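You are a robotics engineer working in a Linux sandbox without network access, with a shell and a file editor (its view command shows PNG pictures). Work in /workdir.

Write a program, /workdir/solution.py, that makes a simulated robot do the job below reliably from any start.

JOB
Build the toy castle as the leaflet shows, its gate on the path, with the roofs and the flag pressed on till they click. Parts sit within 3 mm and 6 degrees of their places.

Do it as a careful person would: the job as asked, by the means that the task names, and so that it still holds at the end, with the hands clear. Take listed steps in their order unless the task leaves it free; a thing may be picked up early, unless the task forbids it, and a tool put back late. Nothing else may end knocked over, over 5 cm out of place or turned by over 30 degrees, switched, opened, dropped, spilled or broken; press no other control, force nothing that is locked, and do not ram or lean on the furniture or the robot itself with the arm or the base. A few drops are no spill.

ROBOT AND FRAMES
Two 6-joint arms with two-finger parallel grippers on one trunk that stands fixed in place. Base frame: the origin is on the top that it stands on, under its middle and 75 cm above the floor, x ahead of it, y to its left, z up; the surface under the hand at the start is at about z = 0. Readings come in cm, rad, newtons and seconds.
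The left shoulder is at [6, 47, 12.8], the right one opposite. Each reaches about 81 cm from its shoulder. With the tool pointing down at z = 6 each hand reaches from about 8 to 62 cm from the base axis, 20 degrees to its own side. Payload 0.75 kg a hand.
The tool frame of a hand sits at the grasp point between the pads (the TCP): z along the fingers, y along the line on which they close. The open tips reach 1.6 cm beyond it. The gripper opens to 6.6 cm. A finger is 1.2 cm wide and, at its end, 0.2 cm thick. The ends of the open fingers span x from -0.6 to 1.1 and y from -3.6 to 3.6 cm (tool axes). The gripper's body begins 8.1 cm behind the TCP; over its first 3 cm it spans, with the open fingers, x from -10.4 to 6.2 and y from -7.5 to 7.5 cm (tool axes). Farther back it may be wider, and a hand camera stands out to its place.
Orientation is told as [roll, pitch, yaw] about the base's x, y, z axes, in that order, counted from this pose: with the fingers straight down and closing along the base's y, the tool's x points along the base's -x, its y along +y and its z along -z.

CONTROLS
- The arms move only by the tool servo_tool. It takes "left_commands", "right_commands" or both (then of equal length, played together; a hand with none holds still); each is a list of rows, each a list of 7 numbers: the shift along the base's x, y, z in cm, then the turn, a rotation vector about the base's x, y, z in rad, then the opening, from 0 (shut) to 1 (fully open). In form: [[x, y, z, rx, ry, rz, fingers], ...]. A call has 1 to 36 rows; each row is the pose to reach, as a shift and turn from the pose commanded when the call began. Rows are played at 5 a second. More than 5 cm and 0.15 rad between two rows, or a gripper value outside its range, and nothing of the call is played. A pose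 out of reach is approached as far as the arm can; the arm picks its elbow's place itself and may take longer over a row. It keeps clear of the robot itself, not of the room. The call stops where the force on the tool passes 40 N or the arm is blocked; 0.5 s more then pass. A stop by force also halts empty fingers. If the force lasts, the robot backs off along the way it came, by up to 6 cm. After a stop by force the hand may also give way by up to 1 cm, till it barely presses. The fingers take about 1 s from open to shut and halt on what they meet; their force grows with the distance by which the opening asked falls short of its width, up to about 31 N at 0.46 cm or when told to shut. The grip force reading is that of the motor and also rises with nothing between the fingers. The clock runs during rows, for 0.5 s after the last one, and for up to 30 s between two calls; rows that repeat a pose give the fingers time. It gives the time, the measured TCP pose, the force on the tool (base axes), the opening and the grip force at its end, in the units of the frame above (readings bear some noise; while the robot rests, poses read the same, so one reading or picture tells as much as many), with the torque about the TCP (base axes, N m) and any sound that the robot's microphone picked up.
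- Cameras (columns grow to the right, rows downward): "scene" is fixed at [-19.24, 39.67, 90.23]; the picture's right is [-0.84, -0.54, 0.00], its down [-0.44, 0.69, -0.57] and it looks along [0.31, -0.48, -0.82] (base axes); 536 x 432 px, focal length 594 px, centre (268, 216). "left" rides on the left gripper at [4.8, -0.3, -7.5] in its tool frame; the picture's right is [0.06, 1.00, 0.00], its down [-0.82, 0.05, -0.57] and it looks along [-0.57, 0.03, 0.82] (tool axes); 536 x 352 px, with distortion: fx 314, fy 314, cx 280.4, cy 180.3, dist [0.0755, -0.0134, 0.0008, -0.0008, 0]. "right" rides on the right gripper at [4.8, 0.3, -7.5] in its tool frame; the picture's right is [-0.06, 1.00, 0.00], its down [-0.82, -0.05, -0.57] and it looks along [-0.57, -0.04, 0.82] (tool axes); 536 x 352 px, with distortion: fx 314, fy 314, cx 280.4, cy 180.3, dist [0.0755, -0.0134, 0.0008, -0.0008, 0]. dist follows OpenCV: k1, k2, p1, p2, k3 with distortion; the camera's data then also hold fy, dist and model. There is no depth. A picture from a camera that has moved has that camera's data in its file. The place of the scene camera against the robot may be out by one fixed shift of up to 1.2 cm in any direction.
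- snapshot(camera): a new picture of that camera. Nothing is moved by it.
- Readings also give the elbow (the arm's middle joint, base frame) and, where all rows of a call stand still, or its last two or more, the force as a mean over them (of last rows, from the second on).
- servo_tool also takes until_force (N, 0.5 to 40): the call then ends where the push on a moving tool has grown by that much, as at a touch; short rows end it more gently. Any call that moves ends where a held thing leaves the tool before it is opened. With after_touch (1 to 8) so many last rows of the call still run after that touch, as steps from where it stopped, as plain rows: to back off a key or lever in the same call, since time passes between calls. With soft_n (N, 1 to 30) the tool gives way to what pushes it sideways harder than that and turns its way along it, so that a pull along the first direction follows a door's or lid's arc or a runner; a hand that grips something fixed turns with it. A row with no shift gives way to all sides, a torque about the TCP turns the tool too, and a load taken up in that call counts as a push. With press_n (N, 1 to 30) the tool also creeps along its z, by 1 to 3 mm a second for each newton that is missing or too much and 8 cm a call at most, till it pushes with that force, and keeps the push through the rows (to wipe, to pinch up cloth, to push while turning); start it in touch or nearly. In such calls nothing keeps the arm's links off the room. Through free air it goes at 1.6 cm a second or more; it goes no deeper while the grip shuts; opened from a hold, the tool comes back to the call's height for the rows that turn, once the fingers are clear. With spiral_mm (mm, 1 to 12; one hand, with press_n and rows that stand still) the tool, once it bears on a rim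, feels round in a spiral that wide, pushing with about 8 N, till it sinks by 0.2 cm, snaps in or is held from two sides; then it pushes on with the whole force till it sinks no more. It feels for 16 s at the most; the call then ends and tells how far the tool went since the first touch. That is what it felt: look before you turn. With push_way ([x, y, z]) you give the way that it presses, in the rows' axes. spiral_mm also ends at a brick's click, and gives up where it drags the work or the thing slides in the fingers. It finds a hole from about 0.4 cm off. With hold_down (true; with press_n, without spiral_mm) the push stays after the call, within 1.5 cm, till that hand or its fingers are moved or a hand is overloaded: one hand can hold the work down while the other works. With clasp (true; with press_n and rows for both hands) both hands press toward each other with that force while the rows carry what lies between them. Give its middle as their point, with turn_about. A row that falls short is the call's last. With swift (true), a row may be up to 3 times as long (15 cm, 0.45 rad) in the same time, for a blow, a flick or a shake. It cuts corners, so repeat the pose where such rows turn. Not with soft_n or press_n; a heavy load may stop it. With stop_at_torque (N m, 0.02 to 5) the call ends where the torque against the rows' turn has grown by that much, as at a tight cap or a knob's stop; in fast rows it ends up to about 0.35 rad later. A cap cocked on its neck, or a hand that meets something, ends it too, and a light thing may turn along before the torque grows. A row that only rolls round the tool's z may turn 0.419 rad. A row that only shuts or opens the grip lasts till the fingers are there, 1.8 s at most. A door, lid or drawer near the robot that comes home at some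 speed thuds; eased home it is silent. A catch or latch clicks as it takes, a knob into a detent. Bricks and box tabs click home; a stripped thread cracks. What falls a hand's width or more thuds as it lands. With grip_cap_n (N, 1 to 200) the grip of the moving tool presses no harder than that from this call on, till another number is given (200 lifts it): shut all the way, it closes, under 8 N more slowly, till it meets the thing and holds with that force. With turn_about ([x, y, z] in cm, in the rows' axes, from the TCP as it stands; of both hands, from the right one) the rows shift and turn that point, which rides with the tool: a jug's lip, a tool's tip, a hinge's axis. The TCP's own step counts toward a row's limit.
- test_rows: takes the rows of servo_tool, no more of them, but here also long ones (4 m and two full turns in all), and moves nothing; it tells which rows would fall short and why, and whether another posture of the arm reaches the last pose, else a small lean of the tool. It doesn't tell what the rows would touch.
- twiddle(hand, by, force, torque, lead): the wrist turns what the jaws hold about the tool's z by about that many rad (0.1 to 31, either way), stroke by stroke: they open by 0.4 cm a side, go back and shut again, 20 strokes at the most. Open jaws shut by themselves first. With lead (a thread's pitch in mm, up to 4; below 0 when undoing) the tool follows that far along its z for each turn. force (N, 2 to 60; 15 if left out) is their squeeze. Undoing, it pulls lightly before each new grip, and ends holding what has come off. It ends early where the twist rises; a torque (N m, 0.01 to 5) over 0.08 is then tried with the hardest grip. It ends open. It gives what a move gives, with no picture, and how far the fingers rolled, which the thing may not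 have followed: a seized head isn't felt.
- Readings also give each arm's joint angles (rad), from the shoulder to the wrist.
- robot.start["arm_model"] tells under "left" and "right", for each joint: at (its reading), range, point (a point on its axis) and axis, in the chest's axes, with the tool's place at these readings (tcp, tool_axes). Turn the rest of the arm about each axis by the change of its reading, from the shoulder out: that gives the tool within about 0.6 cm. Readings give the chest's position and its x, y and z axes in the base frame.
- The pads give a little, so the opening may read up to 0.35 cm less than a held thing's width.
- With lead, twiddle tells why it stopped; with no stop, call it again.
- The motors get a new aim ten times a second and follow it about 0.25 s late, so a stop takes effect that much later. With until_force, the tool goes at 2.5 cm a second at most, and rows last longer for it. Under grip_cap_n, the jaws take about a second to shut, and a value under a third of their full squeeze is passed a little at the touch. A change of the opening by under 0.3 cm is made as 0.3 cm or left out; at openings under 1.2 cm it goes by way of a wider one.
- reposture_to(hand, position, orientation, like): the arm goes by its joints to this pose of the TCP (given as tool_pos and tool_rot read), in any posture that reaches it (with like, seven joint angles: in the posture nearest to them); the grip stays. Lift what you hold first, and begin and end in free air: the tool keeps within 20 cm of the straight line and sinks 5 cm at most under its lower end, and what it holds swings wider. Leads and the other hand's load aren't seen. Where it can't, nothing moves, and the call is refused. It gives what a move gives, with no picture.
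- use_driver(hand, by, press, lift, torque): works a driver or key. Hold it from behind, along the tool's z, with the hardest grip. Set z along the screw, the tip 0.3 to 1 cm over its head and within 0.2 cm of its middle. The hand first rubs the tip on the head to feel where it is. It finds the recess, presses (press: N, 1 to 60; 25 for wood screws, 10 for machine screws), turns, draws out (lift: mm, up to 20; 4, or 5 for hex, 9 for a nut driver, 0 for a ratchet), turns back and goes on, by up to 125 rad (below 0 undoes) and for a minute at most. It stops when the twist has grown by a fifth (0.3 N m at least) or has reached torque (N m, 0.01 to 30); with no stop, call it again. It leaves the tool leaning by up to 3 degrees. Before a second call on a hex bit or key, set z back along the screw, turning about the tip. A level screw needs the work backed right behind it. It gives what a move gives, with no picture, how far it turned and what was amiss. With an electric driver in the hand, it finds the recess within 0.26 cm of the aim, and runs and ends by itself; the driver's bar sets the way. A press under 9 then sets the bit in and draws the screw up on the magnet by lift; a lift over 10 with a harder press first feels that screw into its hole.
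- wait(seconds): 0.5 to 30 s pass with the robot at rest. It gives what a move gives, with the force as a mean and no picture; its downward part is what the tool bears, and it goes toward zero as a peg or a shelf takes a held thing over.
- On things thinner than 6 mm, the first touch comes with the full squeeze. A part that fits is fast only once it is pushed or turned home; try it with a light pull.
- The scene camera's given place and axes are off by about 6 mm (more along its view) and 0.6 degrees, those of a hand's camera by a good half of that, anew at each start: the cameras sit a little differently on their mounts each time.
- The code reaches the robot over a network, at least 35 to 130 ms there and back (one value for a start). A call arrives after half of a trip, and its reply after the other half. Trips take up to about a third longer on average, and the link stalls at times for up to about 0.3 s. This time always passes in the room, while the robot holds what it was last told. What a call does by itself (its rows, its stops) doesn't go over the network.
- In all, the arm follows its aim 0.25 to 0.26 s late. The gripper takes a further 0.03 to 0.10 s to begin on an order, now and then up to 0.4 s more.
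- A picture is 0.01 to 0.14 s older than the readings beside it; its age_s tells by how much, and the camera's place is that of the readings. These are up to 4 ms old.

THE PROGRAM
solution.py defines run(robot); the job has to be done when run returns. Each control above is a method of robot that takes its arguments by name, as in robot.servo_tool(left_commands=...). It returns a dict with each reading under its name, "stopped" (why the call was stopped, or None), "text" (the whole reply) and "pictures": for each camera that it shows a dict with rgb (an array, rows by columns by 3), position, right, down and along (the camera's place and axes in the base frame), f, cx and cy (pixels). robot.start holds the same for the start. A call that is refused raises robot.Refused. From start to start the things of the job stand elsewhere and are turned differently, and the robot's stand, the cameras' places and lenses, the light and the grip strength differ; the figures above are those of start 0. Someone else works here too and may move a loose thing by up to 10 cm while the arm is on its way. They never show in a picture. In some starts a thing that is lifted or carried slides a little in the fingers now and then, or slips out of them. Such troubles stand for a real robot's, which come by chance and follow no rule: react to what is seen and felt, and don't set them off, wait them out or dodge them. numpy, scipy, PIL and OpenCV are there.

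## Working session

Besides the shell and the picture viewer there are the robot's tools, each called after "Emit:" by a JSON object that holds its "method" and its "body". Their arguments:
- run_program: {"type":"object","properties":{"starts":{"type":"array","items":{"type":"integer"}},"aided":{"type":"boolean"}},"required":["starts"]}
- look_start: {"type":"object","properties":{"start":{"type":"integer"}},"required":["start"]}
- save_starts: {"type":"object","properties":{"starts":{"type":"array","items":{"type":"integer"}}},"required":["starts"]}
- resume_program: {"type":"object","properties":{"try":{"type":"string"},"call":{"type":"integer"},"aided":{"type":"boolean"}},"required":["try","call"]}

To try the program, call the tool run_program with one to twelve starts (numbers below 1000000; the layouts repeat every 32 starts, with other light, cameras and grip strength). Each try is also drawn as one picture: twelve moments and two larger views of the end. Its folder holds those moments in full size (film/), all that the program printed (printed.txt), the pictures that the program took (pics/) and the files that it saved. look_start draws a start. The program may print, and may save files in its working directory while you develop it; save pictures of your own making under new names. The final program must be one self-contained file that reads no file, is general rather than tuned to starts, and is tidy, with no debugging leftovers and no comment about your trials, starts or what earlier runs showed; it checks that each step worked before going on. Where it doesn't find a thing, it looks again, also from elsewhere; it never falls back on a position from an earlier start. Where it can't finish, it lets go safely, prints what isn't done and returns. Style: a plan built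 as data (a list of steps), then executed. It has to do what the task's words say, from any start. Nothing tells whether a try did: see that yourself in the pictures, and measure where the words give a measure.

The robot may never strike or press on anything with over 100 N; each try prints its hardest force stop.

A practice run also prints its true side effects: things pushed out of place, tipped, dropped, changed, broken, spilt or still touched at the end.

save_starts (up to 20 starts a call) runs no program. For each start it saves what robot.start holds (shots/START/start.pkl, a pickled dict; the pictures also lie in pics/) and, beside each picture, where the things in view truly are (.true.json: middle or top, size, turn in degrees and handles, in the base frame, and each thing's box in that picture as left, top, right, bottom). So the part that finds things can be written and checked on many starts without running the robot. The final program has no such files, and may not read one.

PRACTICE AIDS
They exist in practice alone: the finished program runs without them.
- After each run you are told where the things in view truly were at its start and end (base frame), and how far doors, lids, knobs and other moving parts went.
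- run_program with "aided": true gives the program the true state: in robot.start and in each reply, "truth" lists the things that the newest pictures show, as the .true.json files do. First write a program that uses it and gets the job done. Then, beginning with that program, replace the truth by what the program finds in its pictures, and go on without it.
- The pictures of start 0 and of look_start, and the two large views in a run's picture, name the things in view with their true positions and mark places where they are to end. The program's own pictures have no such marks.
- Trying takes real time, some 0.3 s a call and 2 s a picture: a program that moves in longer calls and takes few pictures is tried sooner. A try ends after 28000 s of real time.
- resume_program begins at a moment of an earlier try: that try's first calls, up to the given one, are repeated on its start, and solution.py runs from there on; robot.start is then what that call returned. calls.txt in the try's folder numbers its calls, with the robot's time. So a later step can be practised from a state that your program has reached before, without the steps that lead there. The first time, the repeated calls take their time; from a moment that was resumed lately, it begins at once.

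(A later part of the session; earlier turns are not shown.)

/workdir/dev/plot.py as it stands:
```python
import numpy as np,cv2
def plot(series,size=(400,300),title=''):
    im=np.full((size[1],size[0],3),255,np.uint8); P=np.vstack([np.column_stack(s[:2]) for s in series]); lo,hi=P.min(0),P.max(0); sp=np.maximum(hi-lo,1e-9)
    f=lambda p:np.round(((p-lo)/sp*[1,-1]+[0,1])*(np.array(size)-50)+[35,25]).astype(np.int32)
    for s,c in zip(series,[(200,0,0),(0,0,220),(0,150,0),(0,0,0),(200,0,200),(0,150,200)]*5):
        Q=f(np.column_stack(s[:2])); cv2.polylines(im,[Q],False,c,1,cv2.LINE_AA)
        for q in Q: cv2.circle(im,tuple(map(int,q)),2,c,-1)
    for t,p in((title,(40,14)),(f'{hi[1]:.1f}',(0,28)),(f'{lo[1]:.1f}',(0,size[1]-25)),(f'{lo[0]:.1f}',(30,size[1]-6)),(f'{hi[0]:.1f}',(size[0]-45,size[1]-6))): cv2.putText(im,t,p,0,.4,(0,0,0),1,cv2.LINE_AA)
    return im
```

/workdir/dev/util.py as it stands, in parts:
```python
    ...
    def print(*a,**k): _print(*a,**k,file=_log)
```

```bash
cd /workdir && grep -v '^      ' runs/020_start4/log.txt | cut -c1-200 | head -60; ls runs/020_start4 | head -30; cat dev/grid.py dev/util.py
```

```text
  note [24. -3.] 0.85 lead 29 base [ 23.7   -4.24  -0.42   2.96  -0.48 -93.34] views 1
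   sighting left 0.86 [-0.18 -0.27 -0.27 -0.41  0.29 -0.09]
   sighting left 0.86 [-0.64  0.45 -0.27  0.23  0.6   0.27]
   sighting left 0.87 [ 0.07 -0.11 -0.03  0.64 -0.45 -0.24]
   sighting right 0.86 [-1.04  0.66  0.14  0.49  0.2  -1.74]
   sighting right 0.87 [-1.   -0.61  0.41  0.5  -0.2  -0.01]
   sighting right 0.85 [-0.05 -0.07 -0.03 -0.43 -0.03  0.16]
   misfits [0.9 1.  0.9 1.  1.5 0.4]
  note [ 52. -14.] 0.74 lead inf leaflet [ 52.24 -14.38   0.22  -1.59   1.54 -89.93] views 6
   sighting left 0.86 [-0.14  0.21 -0.19 -0.11  0.22  0.26]
   sighting left 0.84 [-0.01 -0.   -0.03 -0.05  0.24 -0.13]
   sighting left 0.85 [ 0.05 -0.01 -0.05  0.26  0.01 -0.02]
   sighting left 0.85 [-0.06  0.04 -0.09  0.07  0.08  0.02]
   sighting left 0.84 [ 0.01  0.04 -0.03  0.23 -0.02  0.  ]
   sighting right 0.86 [ 0.11  0.13 -0.11  0.33  0.05 -0.23]
   sighting right 0.85 [-0.01  0.05 -0.01 -0.27 -0.17 -0.02]
   sighting right 0.85 [-0.03  0.02  0.12  0.36 -0.16  0.01]
   sighting right 0.85 [ 0.02 -0.01 -0.06  0.43  0.1  -0.23]
   sighting right 0.86 [ 0.03 -0.03  0.06  0.39  0.32 -0.01]
   misfits [1.1 1.5 2.2 1.6 1.6 1.5 1.5 1.1 1.5 2.1 1.  2.  1.4 1.6 1.4 1.6]
  note [ 28. -32.] 0.74 lead 151 board [ 28.1  -35.78  -0.01   0.36  -0.28 -95.94] views 23
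  note [34. 10.] 0.86 lead 35 short tower [  33.01    9.16    0.05    0.04    0.06 -178.76] views 23
  note [24. 16.] 0.88 lead 28 tall tower [ 23.81  16.17  -0.07  -0.3   -0.06 113.81] views 23
  note [36. 20.] 0.89 lead 36 short tower [ 36.64  19.41   0.05  -0.06  -0.12 -10.53] views 25
  note [22. 32.] 0.82 lead inf red roof [21.83 32.21 -0.   -0.63 -0.07 49.12] views 25
  note [15. 14.] 0.80 lead inf dark roof [14.87 14.41 -0.01  0.15  0.2  11.09] views 25
  note [10. 22.] 0.79 lead inf dark roof [ 9.1  22.82 -0.01 -0.21 -0.   28.53] views 25
  note [ 24. -31.] 0.83 lead inf wall [ 23.54 -31.45   0.87   0.08  -0.18 -95.99] views 25
  note [ 28. -32.] 0.84 lead inf wall [ 28.43 -31.95   0.91  -0.14  -0.08 -95.98] views 26
  note [ 26. -21.] 0.90 lead inf gate [ 24.14 -19.9   -0.01  -0.24  -0.32 153.02] views 26
  note [ 31. -43.] 0.79 lead inf portcullis [ 31.11 -42.73   0.91   1.34  -1.24 -95.34] views 27
  note [ 36. -20.] 0.86 lead inf flag [ 33.44 -19.     0.63  77.11  60.15  51.52] views 27
edges (np.float64(69.5), np.float64(-72.5), np.float64(54.0)) things 14 views 27
SAVED 0 t 165.9 cpu 20
===== tall tower pick left 1.1 [  -0.02    0.03    9.64 -148.44   85.7    19.54]
   [0] t176 spot 0.84 [-0.11  0.15  0.07  0.18  0.01 -0.55]
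   [1] t179 spot 0.81 [ 0.02 -0.05 -0.01 -0.01 -0.09 -0.27]
   gripped 4.32 4.4 [ 0.05 -0.1  -0.03 -0.05  0.49 -0.12] 
  put 0.5 0.0
TROUBLE the left arm was stopped on its way: stopped in row 6 (left hand): the held thing left the tool; the commanded pose is now the measured one
  note [33.  9.] 0.74 lead inf short tower [  33.01    9.22   -0.      0.2     0.43 -179.48] views 2
  note [37. 19.] 0.77 lead inf short tower [36.7  19.38  0.07  0.28 -0.03 -3.7 ] views 2
  note [22. 32.] 0.56 lead inf red roof [21.61 31.41  0.02 -0.66 -0.16 49.35] views 2
  note [ 9. 23.] 0.73 lead inf dark roof [ 9.13 22.49  0.01 -0.47  0.19 29.6 ] views 2
  note [ 36. -19.] 0.81 lead inf flag [ 33.35 -18.95   0.6   77.34  59.56  51.03] views 2
Looking from elsewhere: no free way for the right arm
  note [22. 31.] 0.00 lead inf None None views 3
  note [22. 36.] 0.00 lead inf None None views 3
Looking from elsewhere: no free way for the right arm
  note [18. 33.] 0.55 lead inf red roof [  22.42   30.09    2.69 -109.09  -61.7    34.07] views 4
SAVED 1 t 197.4 cpu 24
  put 0.5 0.0
TROUBLE the tall tower slipped out of the fingers
  note [37. 19.] 0.81 lead inf short tower [ 36.66  19.37   0.02  -0.11  -0.33 -10.5 ] views 2
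  note [ 24. -31.] 0.77 lead inf wall [ 23.6  -31.42   0.9   -0.09  -0.18 -96.02] views 2
  note [ 28. -32.] 0.73 lead inf wall [ 28.71 -32.02   0.9    0.65  -0.82 -94.84] views 2
  note [26.  4.] 0.88 lead 0 tall tower [22.84  7.29  2.16 52.89 73.35 -9.54] views 5
SAVED 2 t 228.7 cpu 33
===== left tower pick left 1.4 [   0.22    0.39    6.91   83.33 -144.33   10.97]
   [2] t233 spot 0.84 [-0.04  0.16 -0.13  0.81  0.3   0.48]
calls.txt
film
film.png
im000.jpg
im001.jpg
im002.jpg
im003.jpg
im004.jpg
im005.jpg
im006.jpg
im007.jpg
im008.jpg
im009.jpg
im010.jpg
im011.jpg
im012.jpg
im013.jpg
im014.jpg
im015.jpg
im016.jpg
im017.jpg
im018.jpg
im019.jpg
im020.jpg
im021.jpg
im022.jpg
im023.jpg
im024.jpg
im025.jpg
im026.jpg
import sys,cv2,numpy as np
out=sys.argv[1]; nc=int(sys.argv[2]); sc=float(sys.argv[3]); fs=sys.argv[4:]
ims=[]
for f in fs:
    im=cv2.imread(f)
    if im.shape[0]==352: im=im[::-1,::-1].copy()
    im=cv2.resize(im,None,fx=sc,fy=sc,interpolation=cv2.INTER_CUBIC if sc>1 else cv2.INTER_AREA)
    if not f.endswith('jpg'): cv2.putText(im,f.split('/')[-1][:-4],(3,14),0,0.5,(0,255,255),1)
    ims.append(im)
h=max(i.shape[0] for i in ims); w=max(i.shape[1] for i in ims)
ims=[cv2.copyMakeBorder(i,0,h-i.shape[0],0,w-i.shape[1],0) for i in ims]
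while len(ims)%nc: ims.append(ims[0]*0)
cv2.imwrite(out,np.vstack([np.hstack(ims[i:i+nc]) for i in range(0,len(ims),nc)]))
import pickle,time,sys,os,copy
np.set_printoptions(precision=3,suppress=True,linewidth=200)
def draw(view,things,S=3,crop=None,size=400,allthings=None,pad=8,gamma=1):
    im=cv2.resize(view.rgb,None,fx=S,fy=S,interpolation=cv2.INTER_CUBIC)[:,:,::-1].copy(); U=[]
    if gamma!=1: im=((im/255.)**gamma*255).astype(np.uint8)
    for th in things:
        w=view.visible(th.shape,th.pose,solids_of(allthings or things,th))
        if len(w)<1: continue
        p,uv,n,ol=view.edges(th.shape,th.pose,w); d,st=view.nearest_edge(uv,n,ol,th.shape.colour,.7)
        if crop is not None and th in crop: U.append(uv)
        for u,dd,o in zip(uv,d,st):
            cv2.circle(im,tuple(np.round(((u+.5)*S-.5)*8).astype(int)),9,(255,255,0) if o>.08 and abs(dd)<1 else (255,0,255),-1,cv2.LINE_AA,3)
    if U:
        U=np.vstack(U); c=(U.min(0)+U.max(0))/2*S; r=(np.ptp(U,axis=0).max()/2+pad)*S
        im=cv2.warpAffine(im,np.array([[size/2/r,0,size/2-c[0]*size/2/r],[0,size/2/r,size/2-c[1]*size/2/r]]),(size,size),flags=cv2.INTER_AREA)
    elif crop is not None: im=np.zeros((size,size,3),np.uint8)
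    else: im=cv2.resize(im,None,fx=size/im.shape[1],fy=size/im.shape[1],interpolation=cv2.INTER_AREA)
    return im[::-1,::-1].copy()
def montage(ims,nc,out='/workdir/view/a.png'):
    ims=list(ims)
    while len(ims)%nc: ims.append(ims[0]*0)
    cv2.imwrite(out,np.vstack([np.hstack(ims[i:i+nc]) for i in range(0,len(ims),nc)]))
def truth_pose(t):
    c=t['centre']; T=placed(c[0],c[1],t['foot_top_z'][0],t['yaw']*DEG)
    if t['name']=='castle base': T=T@placed(0,-1.85)
    return T
def six(T): return np.r_[T[:3,3],rotvec(T)/DEG].round(2)

if 'run_path' in __name__:
    _log=open('log.txt','w',buffering=1); _print=print
    def print(*a,**k): _print(*a,**k,file=_log)
```

```bash
cd /workdir && grep -v '^      \|sighting' runs/020_start0/log.txt | cut -c1-220 
```

```text
  note [29. -4.] 0.88 lead 27 base [ 29.33  -4.06   0.35  -4.06  -1.21 168.81] views 1
   misfits [0.7 1.1 1.4 1.3 1.2 1.4]
  note [ 54. -13.] 0.74 lead inf leaflet [ 54.34 -13.43   0.26  -1.68   1.41 -85.78] views 6
   misfits [1.2 1.7 1.4 2.  0.3 1.9 1.7 2.2 1.7 2.4 1.3 2.8 2.4 1.8 0.8 0.8]
  note [ 32. -29.] 0.77 lead 258 board [ 33.06 -31.05   0.04   0.04  -0.2  -86.  ] views 23
  note [33. 12.] 0.89 lead 60 short tower [  32.84   12.28    0.03    0.32   -0.31 -153.67] views 23
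  note [9. 2.] 0.88 lead 27 tall tower [   8.73    2.5     0.01    0.26   -0.13 -165.56] views 26
  note [39. 38.] 0.84 lead 34 short tower [ 38.17  38.05   0.1   -0.4   -0.22 136.95] views 26
  note [28. 28.] 0.81 lead inf red roof [27.   27.21  0.05  0.07  0.13 26.89] views 27
  note [20. 16.] 0.80 lead inf dark roof [19.42 16.06 -0.06 -0.06  0.15 -3.41] views 27
  note [45. 26.] 0.86 lead inf dark roof [45.62 26.34  0.07  0.09  0.14 11.14] views 27
  note [ 28. -28.] 0.81 lead inf wall [ 27.72 -27.58   0.95  -0.67  -0.16 -86.22] views 29
  note [ 33. -27.] 0.84 lead inf wall [ 32.78 -27.27   0.93  -0.09  -0.72 -86.08] views 29
  note [  8. -24.] 0.90 lead inf gate [  9.   -22.67   0.07   0.03   0.58  78.51] views 29
  note [ 38. -37.] 0.72 lead inf portcullis [ 37.36 -37.39   0.91   1.3   -1.05 -85.99] views 30
  note [ 27. -40.] 0.83 lead inf flag [ 28.28 -39.6    1.8   79.72 -88.11 -83.89] views 30
edges (np.float64(73.5), np.float64(-73.5), np.float64(54.0)) things 14 views 30
SAVED 0 t 171.4 cpu 26
===== tall tower pick right 3.5 [ -0.6    0.19   9.35 160.73  -5.29  43.07]
   [0] t180 spot 0.82 [-0.1  -0.09 -0.01 -0.43  0.11 -0.36]
   [1] t183 spot 0.81 [-0.05  0.04  0.01  0.37  0.35 -0.35]
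   gripped 4.48 4.4 [ 0.02 -0.05  0.14  0.61  0.39  0.05] 
  put 0.5 0.0
   [2] t201 watch [0.76 0.84] [ 0.1   1.48  0.75  7.32 -1.1   3.77]
   sunk (np.float64(0.48302788159196197), np.float64(0.3087157597527376)) False
   blocked at (np.float64(0.48302788159196197), np.float64(0.3087157597527376))
   [4] t201 watch [0.8  0.83] [-0.29  0.19 -0.48 -0.5   2.02 -1.79]
   sunk (np.float64(-0.0476641286728583), np.float64(0.20604687199808203)) False
   [6] t201 seated 0.81 [ 0.06 -0.05  0.04  0.19 -0.18 -1.5 ] [ -0.05   7.45   0.54   0.01  -0.29 -91.5 ]
SAVED 1 t 240.3 cpu 28
===== left tower pick left 0.8 [  -0.22   -0.39    6.91 -148.44  -85.7   -19.54]
   [8] t248 spot 0.84 [ 0.1   0.02  0.01  0.01 -0.09 -0.13]
   [9] t251 spot 0.86 [-0.08  0.02  0.03  0.2   0.29 -0.35]
   gripped 4.32 4.4 [ 0.03  0.09  0.02 -0.2   0.09 -0.21] 
  put 0.1 0.0
   [10] t269 watch [0.85 0.82] [ 0.16  0.23  0.05 -0.34  0.08 -0.66]
   blocked at (np.float64(0.7760551819955204), np.float64(0.1989525785260881))
   [12] t269 watch [0.86 0.81] [-0.01 -0.05 -0.03  0.02  0.06 -0.02]
   blocked at (np.float64(0.6537600467690581), np.float64(0.010274329684068955))
   [14] t306 watch [0.85 0.77] [ 0.01  0.05  0.01  0.12  0.22 -0.03]
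   sunk (np.float64(0.029559825901025683), np.float64(0.32163848339556456)) False
   [16] t306 seated 0.75 [-0.    0.02 -0.02  0.16 -0.3   0.6 ] [-6.51 -3.74  0.48  0.23 -0.25 30.6 ]
SAVED 2 t 326.8 cpu 30
===== right tower pick left 1.0 [   0.22    0.39    6.91   83.33 -144.33   10.97]
   [18] t340 spot 0.83 [-0.05  0.13 -0.05  0.25  0.27  0.1 ]
   [19] t343 spot 0.85 [-0.04 -0.06  0.01 -0.04  0.36  0.34]
   gripped 4.32 4.4 [0.03 0.07 0.   0.16 0.35 0.04] 
  put 0.3 0.0
   [20] t360 watch [0.85 0.85] [ 0.04  0.08  0.02  0.72 -1.15  0.77]
   sunk (np.float64(-0.08795966398916555), np.float64(0.06058967978089075)) False
   [22] t360 seated 0.84 [-0.    0.2  -0.01  1.42  0.38  0.62] [  6.41  -3.92   0.49   0.     2.   150.61]
SAVED 3 t 382.0 cpu 31
===== left wall pick right 0.7 [ -0.25   0.     4.5  180.     0.     0.  ]
   [24] t390 spot 0.83 [0.02 0.06 0.09 0.85 0.02 0.07]
   [25] t393 spot 0.64 [-0.66 -0.07 -0.02  0.32 -0.5  -0.91]
   gripped 0.48 0.6 [ 0.18  0.15 -0.06 -0.13  0.09  0.27] 
  put 0.5 0.0
   [26] t411 watch [0.79 0.82 0.79] [-0.18 -0.53  0.14 -1.69 -0.59 -0.61]
   sunk (np.float64(-0.06348169914346258), np.float64(0.11282211556132453)) False
   [28] t411 seated 0.87 [-0.13 -0.14  0.03 -1.06  0.66  0.18] [  -3.31    2.06    1.36    0.05    1.51 -119.81]
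SAVED 4 t 455.1 cpu 33
===== right wall pick right 0.4 [ -0.25   0.     4.5  180.     0.     0.  ]
   [30] t464 spot 0.82 [-0.04 -0.12  0.06  0.1   0.23 -0.  ]
   [31] t468 spot 0.79 [-0.02 -0.03 -0.04 -0.36 -0.09  0.13]
   gripped 0.48 0.6 [ 0.2   0.18  0.   -0.09  0.38 -0.15] 
  put 0.4 0.0
   [32] t486 watch [0.78 0.81 0.72] [ 0.69 -0.6   0.24 -2.05 -2.2  -1.23]
   sunk (np.float64(0.08332016173353285), np.float64(0.14042819472518042)) False
   [34] t486 seated 0.74 [ 0.03  0.09 -0.   -0.18  0.39  0.03] [  3.16   1.85   1.33  -0.51   0.05 120.03]
SAVED 5 t 526.0 cpu 35
===== gate pick right 2.9 [  -0.25   -0.19    5.58 -166.     -0.     -0.  ]
   [36] t535 spot 0.87 [ 0.13  0.02  0.01 -0.27 -0.27  0.11]
   [37] t538 spot 0.88 [-0.02 -0.   -0.07 -0.24  0.18  0.01]
   gripped 1.54 1.6 [-0.18 -0.06  0.05  0.37 -0.16  0.07] 
  put 0.4 0.0
   [38] t555 watch [0.68 0.83 0.78] [ 0.27  0.28  0.22  0.87  0.25 -1.07]
   sunk (np.float64(0.06927230541832596), np.float64(0.0724563487491586)) False
   [40] t555 seated 0.69 [ 0.01 -0.05 -0.01 -1.11  0.27  0.31] [ 0.01 -3.8   1.32 -1.11  0.27  0.31]
SAVED 6 t 589.0 cpu 37
===== portcullis pick right 1.9 [ -0.25   0.     7.6  180.     0.     0.  ]
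   [42] t599 spot 0.56 [ 0.95 -0.11  0.01  0.75  0.07  0.09]
   [43] t602 spot 0.77 [-0.84 -0.07  0.12 -1.05 -0.51 -0.3 ]
   gripped 0.22 0.3 [ 0.01  0.03  0.03  0.12  0.07 -0.02] 
  put 1.9 0.0
   [44] t621 watch [0.79 0.63] [-0.54  0.47 -0.02  1.39  1.61 -0.44]
   sunk (np.float64(0.019140104850577266), np.float64(0.259560480613083)) False
   [46] t621 seated 0.69 [-0.02 -0.   -0.02 -0.94  0.08 -0.23] [-0.02 -3.76  1.31 -0.94  0.08 -0.23]
SAVED 7 t 648.6 cpu 39
===== left roof pick left 1.2 [   0.15   -0.      2.01 -178.46    0.     23.49]
   [48] t664 spot 0.79 [-0.02 -0.07  0.07  0.07 -0.4  -0.18]
   [49] t667 spot 0.75 [ 0.02 -0.02  0.04 -0.    0.01  0.18]
   gripped 5.12 5.2 [-0.07 -0.02  0.06 -0.01  0.39  0.07] 
  put 0.1 0.0
   [50] t684 watch [0.79 0.66] [-0.09  0.15 -0.04  0.21 -0.96  0.02]
   pressed 15 [34.461 -1.247  9.736] 18.358249107870133 time: 699.2
left_tool_pos: [35.05, -1.25, 9.4]
left_tool_rot: [0.081, -0.257, -1.788]
left_wrist_force: [3.8, -6.0, 19.0]
left_mean force: [4.66, -8.56, 17.92]
left_moment: [0.47, 0.38, -0.06]
left_width: 5.12
left_grasp_force: 31.0
left_joint angles: [0.984, 0.611, 0.0, 1.138, 0.138, 1.159, -0.834]
left_elbow: [18.2, 28.6, 34.01]
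right_tool_pos: [24.28, -9.03, 20.85]
right_tool_rot: [0.499, -0.356, 0.129]
right_wrist_force: [-1.1, -1.2, 1.4]
right_mean force: [-0.78, -1.97, 1.24]
right_moment: [-0.08, -0.04, 0.04]
right_width: 6.56
right_grasp_force: 0.0
right_joint angles: [1.119, -0.15, 0.0, 1.923, 0.01, 0.763, 0.892]
right_elbow: [6.61, -45.7, 43.41]
left joints allow a turn about the tool's z of: [2.094, -3.84]
chest position: [-0.02, -0.01, 12.79]
chest axes: [[1.0, 0.0, 0.0002], [0.0, 1.0, 0.0], [-0.0002, 0.0, 1.0]]
   pressed 22 [34.421 -1.298  9.575] 24.033796186866358 time: 702.2
left_tool_pos: [35.0, -1.3, 9.24]
left_tool_rot: [0.087, -0.271, -1.785]
left_wrist_force: [2.0, -3.2, 25.2]
left_mean force: [1.95, -3.3, 24.25]
left_moment: [0.51, 0.66, -0.1]
left_width: 5.12
left_grasp_force: 30.7
left_joint angles: [0.984, 0.602, 0.0, 1.161, 0.143, 1.131, -0.834]
left_elbow: [18.12, 28.79, 34.2]
right_tool_pos: [24.3, -9.02, 20.82]
right_tool_rot: [0.499, -0.356, 0.129]
right_wrist_force: [-0.7, -1.3, 0.5]
right_mean force: [-0.78, -1.93, 1.08]
right_moment: [-0.06, -0.05, 0.04]
right_width: 6.56
right_grasp_force: 0.0
right_joint angles: [1.119, -0.148, 0.0, 1.923, 0.012, 0.763, 0.892]
right_elbow: [6.61, -45.7, 43.41]
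left joints allow a turn about the tool's z of: [2.094, -3.84]
chest position: [-0.02, -0.01, 12.79]
chest axes: [[1.0, 0.0, 0.0003], [0.0, 1.0, 0.0], [-0.0003, 0.0, 1.0]]
heard: snap
   pressed 30 [34.537 -1.653  9.527] 32.40348671860294 time: 705.2
left_tool_pos: [35.1, -1.66, 9.2]
left_tool_rot: [0.103, -0.291, -1.789]
left_wrist_force: [0.7, 0.4, 33.8]
left_mean force: [1.33, -2.26, 32.05]
left_moment: [0.5, 0.68, -0.1]
left_width: 5.12
left_grasp_force: 31.1
left_joint angles: [0.984, 0.599, 0.0, 1.175, 0.152, 1.096, -0.841]
left_elbow: [18.12, 28.79, 34.2]
right_tool_pos: [24.3, -9.01, 20.79]
right_tool_rot: [0.499, -0.356, 0.129]
right_wrist_force: [0.2, -1.6, -0.3]
right_mean force: [-0.8, -1.89, 0.93]
right_moment: [-0.13, -0.04, 0.03]
right_width: 6.56
right_grasp_force: 0.1
right_joint angles: [1.119, -0.148, 0.0, 1.925, 0.012, 0.763, 0.892]
right_elbow: [6.61, -45.7, 43.41]
left joints allow a turn about the tool's z of: [2.094, -3.84]
chest position: [-0.02, -0.01, 12.79]
chest axes: [[1.0, 0.0, 0.0004], [0.0, 1.0, 0.0], [-0.0004, 0.0, 1.0]]
   sunk (np.float64(0.0909099170542067), np.float64(0.6090832692255025)) False
   blocked at (np.float64(0.0909099170542067), np.float64(0.6090832692255025))
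   [52] t684 watch [0.78 0.56] [ 0.13  0.19  0.24 -1.42 -1.58 -0.26]
   pressed 15 [34.431 -1.029  9.385] 15.51555009324939 time: 718.0
left_tool_pos: [35.01, -1.04, 9.07]
left_tool_rot: [0.101, -0.257, -1.794]
left_wrist_force: [-9.5, 5.5, 16.5]
left_mean force: [-8.08, 4.24, 19.24]
left_moment: [-0.08, 0.46, 0.13]
left_width: 5.12
left_grasp_force: 31.2
left_joint angles: [0.988, 0.595, 0.0, 1.178, 0.124, 1.121, -0.834]
left_elbow: [18.0, 28.79, 34.3]
right_tool_pos: [24.27, -9.02, 20.71]
right_tool_rot: [0.497, -0.354, 0.129]
right_wrist_force: [-1.4, -1.5, 0.4]
right_mean force: [-0.63, -1.74, 0.35]
right_moment: [-0.03, -0.03, -0.03]
right_width: 6.56
right_grasp_force: 0.1
right_joint angles: [1.119, -0.147, 0.0, 1.925, 0.012, 0.763, 0.892]
right_elbow: [6.7, -45.6, 43.39]
left joints allow a turn about the tool's z of: [2.094, -3.84]
chest position: [-0.02, -0.01, 12.79]
chest axes: [[1.0, 0.0, 0.0002], [0.0, 1.0, 0.0], [-0.0002, 0.0, 1.0]]
   pressed 22 [34.508 -1.129  9.362] 24.325937419058114 time: 721.0
left_tool_pos: [35.08, -1.14, 9.05]
left_tool_rot: [0.109, -0.263, -1.794]
left_wrist_force: [-4.4, -1.9, 25.4]
left_mean force: [-4.7, -0.35, 25.38]
left_moment: [0.25, 0.66, 0.12]
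left_width: 5.12
left_grasp_force: 30.8
left_joint angles: [0.988, 0.593, 0.0, 1.183, 0.126, 1.108, -0.834]
left_elbow: [17.97, 28.9, 34.29]
right_tool_pos: [24.29, -9.0, 20.71]
right_tool_rot: [0.497, -0.354, 0.129]
right_wrist_force: [0.1, -1.0, 0.3]
right_mean force: [-0.76, -1.41, 0.39]
right_moment: [-0.02, -0.03, 0.04]
right_width: 6.56
right_grasp_force: 0.0
right_joint angles: [1.119, -0.147, 0.0, 1.925, 0.012, 0.763, 0.892]
right_elbow: [6.7, -45.6, 43.39]
left joints allow a turn about the tool's z of: [2.094, -3.84]
chest position: [-0.02, -0.01, 12.79]
chest axes: [[1.0, 0.0, 0.0003], [0.0, 1.0, 0.0], [-0.0003, 0.0, 1.0]]
   pressed 30 [34.668 -1.317  7.86 ] 32.95214604226073 time: 724.1
left_tool_pos: [35.21, -1.33, 7.56]
left_tool_rot: [0.124, -0.27, -1.805]
left_wrist_force: [-2.2, -2.6, 34.4]
left_mean force: [-3.72, -2.27, 30.5]
left_moment: [0.38, 1.0, -0.1]
left_width: 4.83
left_grasp_force: 31.0
left_joint angles: [0.988, 0.604, 0.0, 1.216, 0.126, 1.047, -0.846]
left_elbow: [18.1, 28.69, 34.1]
right_tool_pos: [24.29, -9.0, 20.7]
right_tool_rot: [0.497, -0.353, 0.129]
right_wrist_force: [-0.8, -1.2, 0.3]
right_mean force: [-0.78, -1.32, 0.44]
right_moment: [-0.03, -0.01, 0.0]
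right_width: 6.56
right_grasp_force: 0.1
right_joint angles: [1.119, -0.147, 0.0, 1.925, 0.012, 0.763, 0.892]
right_elbow: [6.7, -45.6, 43.39]
left joints allow a turn about the tool's z of: [2.094, -3.84]
chest position: [-0.02, -0.01, 12.79]
chest axes: [[1.0, 0.0, 0.0004], [0.0, 1.0, 0.0], [-0.0004, 0.0, 1.0]]
   sunk (np.float64(-1.337392792633934), np.float64(0.5184662158299546)) False
   blocked at (np.float64(-1.337392792633934), np.float64(0.5184662158299546))
   [54] t728 watch [0.66 0.2 ] [ 0.32  0.54  1.03  1.65 -3.25  0.33]
TROUBLE the left roof and its place are not seen as expected
  note [27. -5.] 0.78 lead inf base [ 27.89  -3.03   0.38   1.8   -0.69 172.02] views 2
  note [ 33. -31.] 0.87 lead 82 board [ 32.6  -31.19   0.07   0.11  -0.34 -86.62] views 3
SAVED 8 t 741.5 cpu 42
  put 2.1 0.0
   [56] t748 watch [0.78 0.08] [-0.59  0.23  0.28 -0.61 -0.19  1.64]
TROUBLE the left roof and its place are not seen as expected
  note [28. -5.] 0.71 lead inf base [ 27.96  -2.85   0.19   0.03   0.14 172.44] views 2
  note [46. 26.] 0.42 lead inf dark roof [45.2  25.49  0.06  0.17  0.16 11.7 ] views 2
  note [ 33. -31.] 0.71 lead inf board [ 32.84 -31.13   0.07   1.17   1.03 -86.49] views 2
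Looking from elsewhere: no free way for the right arm
  note [44. 24.] 0.83 lead inf dark roof [45.47 26.71  0.01  0.13  0.17 10.87] views 3
SAVED 9 t 757.5 cpu 45
  put 1.1 0.0
   [58] t764 watch [0.79 0.14] [ 0.17  0.01  0.37 -0.71 -2.59  1.88]
TROUBLE the left roof and its place are not seen as expected
Looking from elsewhere: the right arm was stopped on its way: None
  note [28. -5.] 0.72 lead inf base [ 27.87  -2.88   0.09  -0.23   0.29 172.32] views 2
  note [ 33. -31.] 0.78 lead inf board [ 32.72 -31.18   0.05   1.19   0.7  -86.14] views 2
  note [45. 27.] 0.66 lead inf dark roof [45.71 26.44 -0.02  0.08  0.15  8.97] views 2
SAVED 10 t 775.6 cpu 46
  put 0.8 0.0
   [60] t784 watch [0.69 0.06] [-0.16  0.13  0.05 -0.19 -0.35 -0.04]
TROUBLE the left roof and its place are not seen as expected
  note [28. -5.] 0.65 lead inf base [ 27.72  -2.97   0.12  -0.12  -0.02 172.33] views 2
  note [ 33. -31.] 0.86 lead 159 board [ 32.56 -31.16   0.07   0.21  -0.05 -86.69] views 3
  note [46. 26.] 0.82 lead inf dark roof [45.58 26.27  0.08 -0.31  0.22 12.07] views 3
SAVED 11 t 798.6 cpu 48
  put 0.8 0.0
   [62] t804 watch [0.63 0.08] [ 0.01  0.15  0.01 -0.34 -0.14  0.54]
TROUBLE the left roof and its place are not seen as expected
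  note [28. -5.] 0.70 lead inf base [ 27.7   -2.93   0.06  -0.96  -0.07 172.04] views 2
  note [46. 26.] 0.77 lead inf dark roof [45.53 26.25  0.06 -0.32  0.15 10.59] views 2
  note [ 33. -31.] 0.84 lead 92 board [ 32.49 -31.18  -0.02  -0.     0.09 -86.49] views 3
SAVED 12 t 816.1 cpu 50
  put 0.7 0.0
   [64] t821 watch [0.7  0.07] [ 0.03  0.09  0.05 -0.21  0.5  -0.65]
TROUBLE the left roof and its place are not seen as expected
  note [27. -5.] 0.72 lead inf base [ 27.64  -2.92   0.06  -0.77  -0.03 172.11] views 2
  note [27. 27.] 0.55 lead inf red roof [27.4  26.26  0.03  0.05  0.1  25.92] views 2
  note [46. 26.] 0.79 lead inf dark roof [45.29 26.74  0.06 -0.19  0.17 12.36] views 2
Looking from elsewhere: no free way for the right arm
Looking from elsewhere: no free way for the right arm
Looking from elsewhere: the right arm was stopped on its way: None
  note [28. 25.] 0.57 lead inf red roof [26.82 26.   -0.   -0.05  0.09 28.38] views 5
SAVED 13 t 834.8 cpu 54
  put 0.7 0.0
   [66] t844 watch [0.77 0.13] [ 0.06  0.01  0.09  0.4   0.99 -1.38]
TROUBLE the left roof and its place are not seen as expected
Looking from elsewhere: no free way for the right arm
  note [27. -5.] 0.77 lead inf base [ 27.66  -2.94  -0.03  -0.65  -0.95 172.07] views 2
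  note [ 32. -31.] 0.79 lead inf board [ 32.83 -31.21   0.02   0.87   0.02 -86.19] views 2
  note [27. 26.] 0.00 lead inf None None views 2
Looking from elsewhere: the right arm was stopped on its way: None
  note [28. 27.] 0.84 lead inf red roof [27.03 27.46  0.02 -0.18 -0.08 25.91] views 4
SAVED 14 t 867.1 cpu 56
  put 0.9 0.0
   [68] t880 watch [0.79 0.1 ] [-0.04 -0.05  0.16  0.53 -0.39  1.95]
TROUBLE the left roof and its place are not seen as expected
  note [27. -5.] 0.74 lead inf base [ 28.22  -1.97  -0.04  -0.77  -1.47 177.51] views 2
  note [45. 27.] 0.80 lead inf dark roof [45.55 26.36  0.08 -0.25  0.06 10.18] views 2
  note [ 33. -31.] 0.68 lead 1 board [ 32.42 -30.81  -0.06  -0.24   0.18 -86.47] views 3
SAVED 15 t 895.4 cpu 58
  put 0.3 0.0
   [70] t900 watch [0.63 0.55] [ 0.1   0.2   0.03  3.24 -1.82 -0.54]
   pressed 15 [35.143  1.528  7.325] 16.182867023752895 time: 908.6
left_tool_pos: [35.8, 1.56, 6.94]
left_tool_rot: [0.037, -0.084, -2.791]
left_wrist_force: [-6.8, 7.5, 16.6]
left_mean force: [-7.79, 8.28, 19.73]
left_moment: [-0.28, -0.23, 0.05]
left_width: 4.58
left_grasp_force: 30.3
left_joint angles: [0.958, 0.726, 0.0, 0.995, 0.091, 1.408, -1.847]
left_elbow: [20.0, 27.11, 31.28]
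right_tool_pos: [42.55, -10.14, 16.96]
right_tool_rot: [-0.787, -0.434, 2.786]
right_wrist_force: [4.9, 2.0, -0.2]
right_mean force: [5.21, 2.22, 0.23]
right_moment: [-0.07, 0.01, 0.15]
right_width: 6.56
right_grasp_force: 0.1
right_joint angles: [0.525, 0.304, 0.0, 1.604, 0.949, 0.99, -2.531]
right_elbow: [18.71, -39.7, 39.7]
left joints allow a turn about the tool's z of: [1.222, -4.887]
chest position: [-0.02, -0.01, 12.79]
chest axes: [[1.0, 0.0, 0.0002], [0.0, 1.0, 0.0], [-0.0002, 0.0, 1.0]]
   pressed 22 [35.206  1.44   7.225] 25.661407699799117 time: 911.6
left_tool_pos: [35.86, 1.47, 6.84]
left_tool_rot: [0.042, -0.084, -2.791]
left_wrist_force: [-1.3, 1.3, 26.4]
left_mean force: [-3.59, 3.25, 24.36]
left_moment: [0.24, 0.17, 0.02]
left_width: 4.54
left_grasp_force: 29.2
left_joint angles: [0.956, 0.726, 0.0, 0.997, 0.093, 1.4, -1.848]
left_elbow: [20.0, 27.11, 31.28]
right_tool_pos: [42.53, -10.14, 16.97]
right_tool_rot: [-0.787, -0.434, 2.786]
right_wrist_force: [3.3, 2.0, -0.8]
right_mean force: [4.23, 1.85, -0.21]
right_moment: [-0.03, -0.01, 0.12]
right_width: 6.56
right_grasp_force: 0.1
right_joint angles: [0.525, 0.302, 0.0, 1.606, 0.949, 0.988, -2.531]
right_elbow: [18.71, -39.7, 39.7]
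left joints allow a turn about the tool's z of: [1.222, -4.887]
chest position: [-0.02, -0.01, 12.79]
chest axes: [[1.0, 0.0, 0.0003], [0.0, 1.0, 0.0], [-0.0003, 0.0, 1.0]]
   pressed 30 [35.359  1.29   5.921] 31.715779273315352 time: 914.6
left_tool_pos: [36.0, 1.33, 5.54]
left_tool_rot: [0.052, -0.084, -2.789]
left_wrist_force: [0.5, -1.0, 32.1]
left_mean force: [1.83, -3.4, 30.52]
left_moment: [0.15, 0.29, -0.06]
left_width: 4.32
left_grasp_force: 29.2
left_joint angles: [0.956, 0.737, 0.0, 1.023, 0.096, 1.354, -1.852]
left_elbow: [20.21, 26.92, 31.01]
right_tool_pos: [42.51, -10.14, 16.98]
right_tool_rot: [-0.787, -0.434, 2.786]
right_wrist_force: [3.3, 2.2, -0.5]
right_mean force: [3.7, 1.6, -0.61]
right_moment: [-0.08, -0.01, 0.13]
right_width: 6.56
right_grasp_force: 0.0
right_joint angles: [0.525, 0.302, 0.0, 1.606, 0.949, 0.988, -2.531]
right_elbow: [18.61, -39.7, 39.72]
left joints allow a turn about the tool's z of: [1.222, -4.887]
chest position: [-0.02, -0.01, 12.79]
chest axes: [[1.0, 0.0, 0.0004], [0.0, 1.0, 0.0], [-0.0004, 0.0, 1.0]]
   sunk (np.float64(-1.5158276193872808), np.float64(0.4331252563689122)) False
   blocked at (np.float64(-1.5158276193872808), np.float64(0.4331252563689122))
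   [72] t900 watch [0.16 0.41] [-0.29 -0.04  1.84 -0.12 -9.57 -3.54]
TROUBLE the left roof and its place are not seen as expected
  note [28. -4.] 0.76 lead inf base [ 28.37  -1.89  -0.    -0.25  -0.49 177.98] views 2
  note [ 32. -31.] 0.79 lead 23 board [ 32.45 -31.02  -0.07  -0.96  -0.48 -86.09] views 3
```

```bash
cd /workdir
rm -f view/a.png; R=runs/020_start4; python3 dev/grid.py view/a.png 4 0.9 $R/im052.jpg $R/im053.jpg $R/im054.jpg $R/im055.jpg $R/im048.jpg $R/im049.jpg $R/im029.jpg $R/im032.jpg $R/im033.jpg $R/im042.jpg $R/im043.jpg $R/im006.jpg; grep -n -i "reach\|short" $R/calls.txt | head; head -5 $R/calls.txt | cut -c1-300
```

```text
1 1.2 s servo_tool
2 2.8 s servo_tool
3 4.1 s servo_tool
4 5.7 s servo_tool
5 8.6 s servo_tool
```

View /workdir/view/a.png

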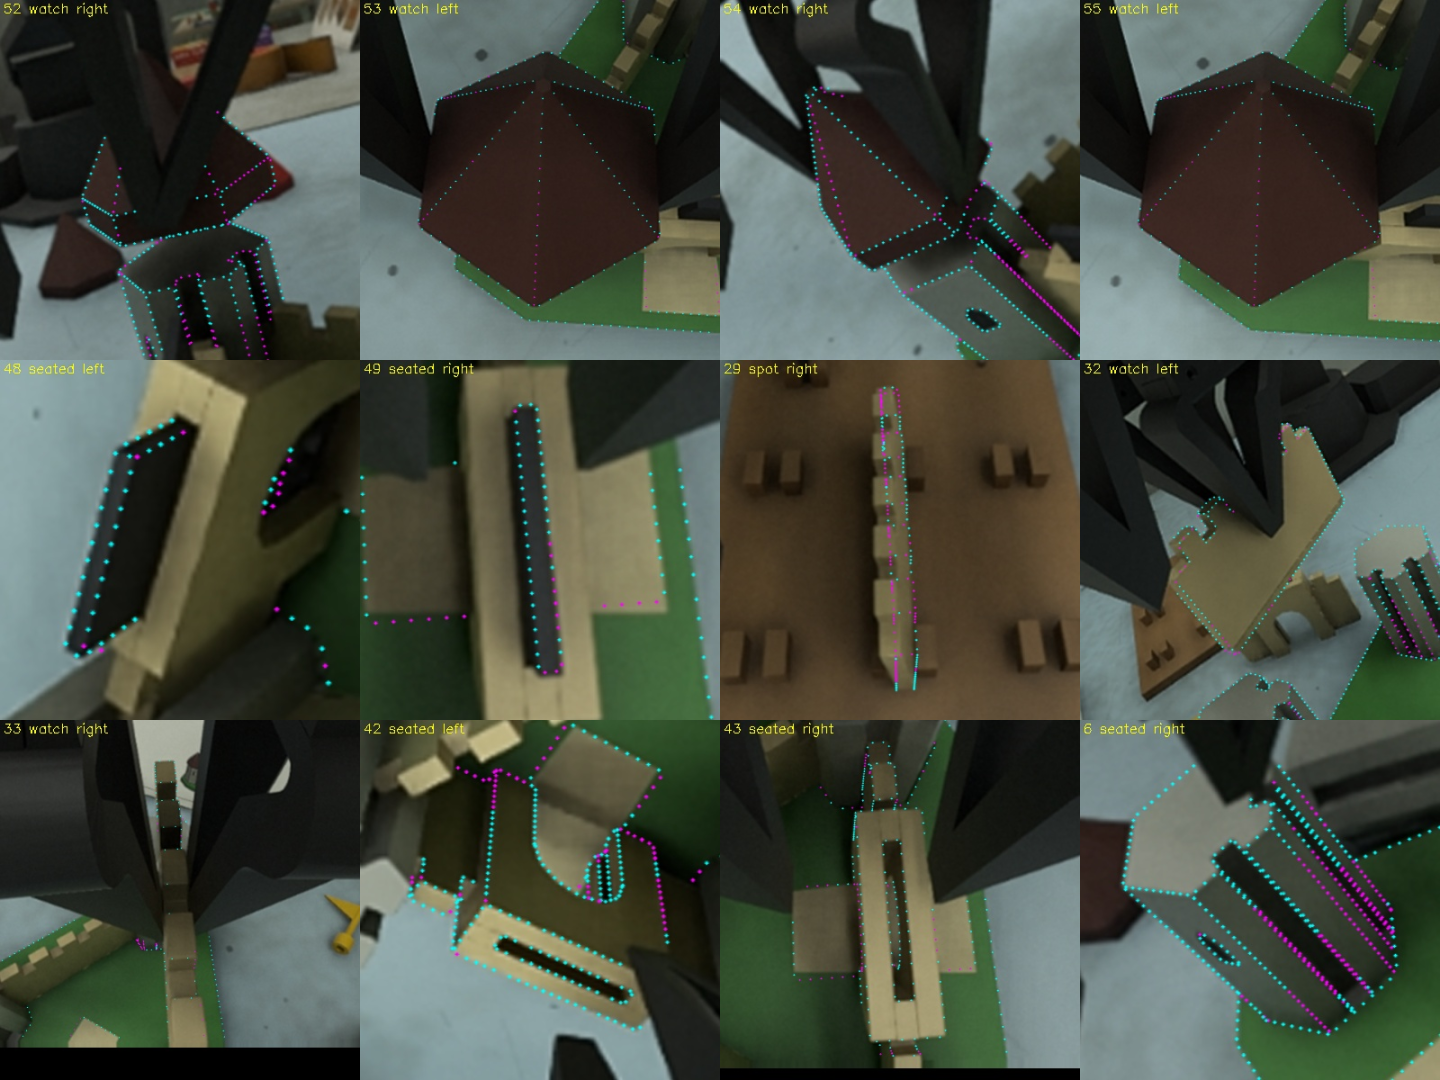

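```bash
cd /workdir && awk '/===== left wall/,/SAVED 7/' runs/020_start4/log.txt | cut -c1-120; awk '/===== left roof/,/pressed 15/' runs/020_start0/log.txt | cut -c1-120; grep -h "heard\|reach" runs/020_start*/log.txt | cut -c1-200 | sort | uniq -c
```

```text
===== left wall pick right 0.7 [ -0.25   0.     4.5  180.     0.     0.  ]
   [23] t413 spot 0.78 [ 0.04 -0.23  0.03  0.05  0.09  0.21]
   [24] t416 spot 0.77 [-0.22  0.1  -0.01  0.41 -0.03 -0.16]
   gripped 0.48 0.6 [ 0.11 -0.4   0.39  0.16  0.72  0.55] 
  put 0.7 0.0
   [25] t434 watch [0.72 0.83 0.84] [ 0.13 -0.12  0.12 -0.06  1.02  0.05]
        3.2  -1.3 z   5.5 b 0.1 P  1.9/ 0.0 [-4. 16. -4.] 
       -0.8  -0.2 z   4.9 b 0.0 P  2.2/ 2.2 [-5. 17. -4.] 
       -0.9  -0.3 z   5.0 b 0.3 P -0.4/ 2.2 [-5. 17. -4.] 
       -0.9  -0.3 z   5.1 b 0.7 P -0.6/ 2.2 [-4. 17. -4.] 
       -0.2   0.4 z   5.4 b 2.4 P  0.1/ 2.2 [-0. 14. -3.] 
       -0.6   0.5 z   4.4 b 3.1 P  1.5/ 2.2 [ 1. 15. -3.] 
       -0.8  -0.1 z   1.6 b 2.3 P  2.2/ 2.2 [-1. 15. -3.] 
       -0.7  -0.8 z   0.6 b 2.1 P  0.0/ 2.2 [-2. 15. -4.] 
        0.0  -1.1 z   0.6 b 2.8 P -3.4/ 2.2 [-2. 15. -4.] 
        1.4   1.1 z  12.6 b 0.5 P  0.8/ 2.2 [ 8. 10. -5.] 
        0.5  -0.4 z   7.0 b 0.0 P  0.9/ 2.2 [-0. -3.  3.] 
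        0.8   0.6 z   6.0 b 3.2 P  1.5/ 2.2 [ 5. -6.  4.] 
       -0.5  -0.7 z   0.3 b 2.0 P  2.4/ 2.4 [ 1. -7.  5.] 
       -0.6  -0.7 z  10.8 b 0.2 P -1.6/ 2.4 [ 1. -6.  5.] 
       -0.6  -0.6 z  11.1 b 0.7 P -3.7/ 2.4 [ 2. -6.  4.] 
       -0.1  -0.2 z  11.6 b 1.6 P -4.8/ 2.4 [ 3. -7.  4.] 
        0.1   0.1 z  11.9 b 3.5 P -0.6/ 2.4 [ 4. -7.  4.] 
        0.7   1.2 z  12.2 b 5.9 P  1.5/ 2.4 [10. -9.  4.] 
        0.5   0.5 z   8.6 b 4.4 P  2.5/ 2.5 [ 8. -9.  4.] 
       -0.5  -0.9 z   3.9 b 1.9 P  1.6/ 2.5 [ 5. -7.  2.] 
       -0.4  -0.9 z   3.9 b 2.6 P -0.0/ 2.5 [ 6. -8.  3.] 
       -0.4  -0.9 z   4.0 b 3.6 P -2.5/ 2.5 [ 6. -8.  3.] 
       -0.2  -0.1 z   4.0 b 5.7 P  0.5/ 2.5 [ 9. -9.  3.] 
        0.3   0.6 z   4.2 b 8.1 P  0.6/ 2.5 [ 12. -11.   2.] 
        0.8   1.4 z   4.1 b10.2 P  1.9/ 2.5 [ 16. -12.   2.] 
        0.1   0.4 z  -0.6 b 7.7 P  2.0/ 2.5 [ 14. -11.   2.] 
       -0.0   0.4 z  60.9 b 5.3 P  0.8/ 2.5 [ 15. -10.   1.] 
       -0.2   0.7 z  58.6 b10.0 P  2.9/ 2.9 [14. -3.  0.] 
       -0.2   0.4 z  50.8 b 9.2 P  4.3/ 4.3 [4. 2. 0.] 
       -0.1   0.5 z  44.3 b 9.6 P  4.5/ 4.5 [ 4.  2. -0.] 
        0.0  -0.6 z  38.2 b10.6 P  4.2/ 4.5 [ 5.  1. -1.] 
        0.2  -0.4 z  32.5 b11.9 P  4.0/ 4.5 [ 6.  1. -1.] 
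        0.6   0.7 z  24.4 b10.8 P  3.9/ 4.5 [ 4.  1. -1.] 
        0.5   0.2 z  17.2 b10.6 P  3.6/ 4.5 [ 4.  1. -1.] 
        0.1  -0.2 z  11.4 b11.8 P  5.9/ 5.9 [10. -1. -2.] 
        0.5   0.1 z   5.0 b12.4 P  5.3/ 5.9 [ 9. -1. -2.] 
        0.3   0.3 z  -1.2 b12.3 P  5.7/ 5.9 [ 8.  0. -3.] 
        0.4   0.4 z  16.5 b 1.7 P  6.8/ 5.9 [ 9. -0. -3.] 
        0.6   1.0 z  16.4 b 4.0 P 16.8/ 5.9 [14. -2. -3.] 
   sunk (np.float64(0.1369271302252093), np.float64(0.1180246336877315)) False
   [27] t434 seated 0.8 [-0.1   0.01  0.02  0.13  0.24  0.06] [  -3.2     1.96    1.35    0.33    0.01 -119.94]
SAVED 7 t 471.9 cpu 42
===== left roof pick left 1.2 [   0.15   -0.      2.01 -178.46    0.     23.49]
   [48] t664 spot 0.79 [-0.02 -0.07  0.07  0.07 -0.4  -0.18]
   [49] t667 spot 0.75 [ 0.02 -0.02  0.04 -0.    0.01  0.18]
       -0.7   0.2 z  -0.4 b 0.0 P  4.1/ 4.1 [-1. -7. -1.] 
   gripped 5.12 5.2 [-0.07 -0.02  0.06 -0.01  0.39  0.07] 
  put 0.1 0.0
   [50] t684 watch [0.79 0.66] [-0.09  0.15 -0.04  0.21 -0.96  0.02]
       -0.6   0.4 z   2.7 b 1.6 P  1.8/ 0.0 [ 4. -3. -3.] 
        0.1  -0.7 z   2.8 b 3.7 P  1.9/ 0.0 [-0. -7. -2.] 
        0.8  -1.7 z   2.4 b 6.5 P  3.4/ 0.0 [ -5. -11.  -2.] 
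       -1.0   1.1 z  -3.9 b 4.4 P  3.1/ 3.1 [ 5. -4. -1.] 
       -1.3   1.3 z   3.2 b 0.0 P -2.8/ 3.1 [ 9. -1. -1.] 
       -0.3  -0.0 z   2.7 b 0.0 P -3.3/ 3.1 [10. -1. -3.] 
       -0.1  -0.4 z   2.6 b 1.2 P -1.9/ 3.1 [10. -1. -3.] 
       -0.0  -0.4 z   2.5 b 2.6 P  1.1/ 3.1 [ 9. -1. -3.] 
       -0.1  -0.8 z   2.6 b 4.5 P  4.9/ 3.1 [ 8. -2. -2.] 
        1.0  -1.6 z   0.6 b 4.7 P  4.4/ 4.4 [ 4. -5. -2.] 
       -0.1  -0.7 z  -1.2 b 5.1 P 12.6/ 4.4 [-1. -3.  1.] 
        0.0  -0.6 z  18.4 b 2.0 P 14.1/ 4.4 [-6. -3.  2.] 
        0.2  -0.7 z  18.3 b 4.4 P 15.2/ 4.4 [-13.  -6.   3.] 
   pressed 15 [34.461 -1.247  9.736] 18.358249107870133 time: 699.2
      1 heard: snap
```

```bash
cd /workdir && cat dev/lib.py; ls runs/020_start4/pics | wc -l; cat > dev/t33.py <<'E'
from lib import *
import glob
R='/workdir/runs/020_start4/'
def tone(f,pts,w):
    im=cv2.imread(R+f)[:,:,::-1].astype(np.float32); im=cv2.medianBlur(im.astype(np.uint8),9).astype(float)+1
    W=im[int(w[1]/.9),int(w[0]/.9)]
    for n,(u,v) in pts.items():
        r,g,b=np.log(im[int(v/.9),int(u/.9)]/W); print(f,n,np.round([r-g,b-g,(r+g+b)/3],2))
tone('im042.jpg',{'gate shade':(155,140),'gate shade2':(270,190),'gate':(200,240),'pathshade':(210,130)},(150,330))
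tone('im006.jpg',{'t1':(150,250),'t2':(240,230),'t3':(270,200),'top':(100,130)},(20,330))
tone('im052.jpg',{'t1':(165,310),'top':(190,250),'t3':(220,320),'wall':(310,340)},(60,340))
tone('im048.jpg',{'t1':(200,280),'gate':(230,210),'t2':(60,330)},(30,100))
E
cd dev && python3 t33.py
```

```text
# dev loader: all of src + helpers
import glob,pickle,sys,time,json,os,copy
for f in sorted(glob.glob('/workdir/src/*.py')): exec(compile(open(f).read(),f,'exec'))
exec(compile(open('/workdir/dev/util.py').read(),'util.py','exec'))
exec(open('/workdir/dev/plot.py').read())
252
im042.jpg gate shade [ 0.2  -0.68 -1.27]
im042.jpg gate shade2 [ 0.25 -0.76 -1.31]
im042.jpg gate [-0.43 -0.27 -0.34]
im042.jpg pathshade [ 0.21 -0.31 -0.39]
im006.jpg t1 [ 0.01 -0.08 -0.5 ]
im006.jpg t2 [-0.04 -0.29 -2.07]
im006.jpg t3 [ 0.39  0.17 -0.88]
im006.jpg top [ 0.1  -0.1  -0.05]
im052.jpg t1 [ 0.06 -0.17 -1.2 ]
im052.jpg top [ 0.1  -0.22 -1.6 ]
im052.jpg t3 [ 0.07 -0.25 -1.55]
im052.jpg wall [ 0.16 -0.64 -1.75]
im048.jpg t1 [ 0.18 -0.59 -1.11]
im048.jpg gate [ 0.21 -0.59 -1.02]
im048.jpg t2 [ 0.11 -0.17 -0.83]
```

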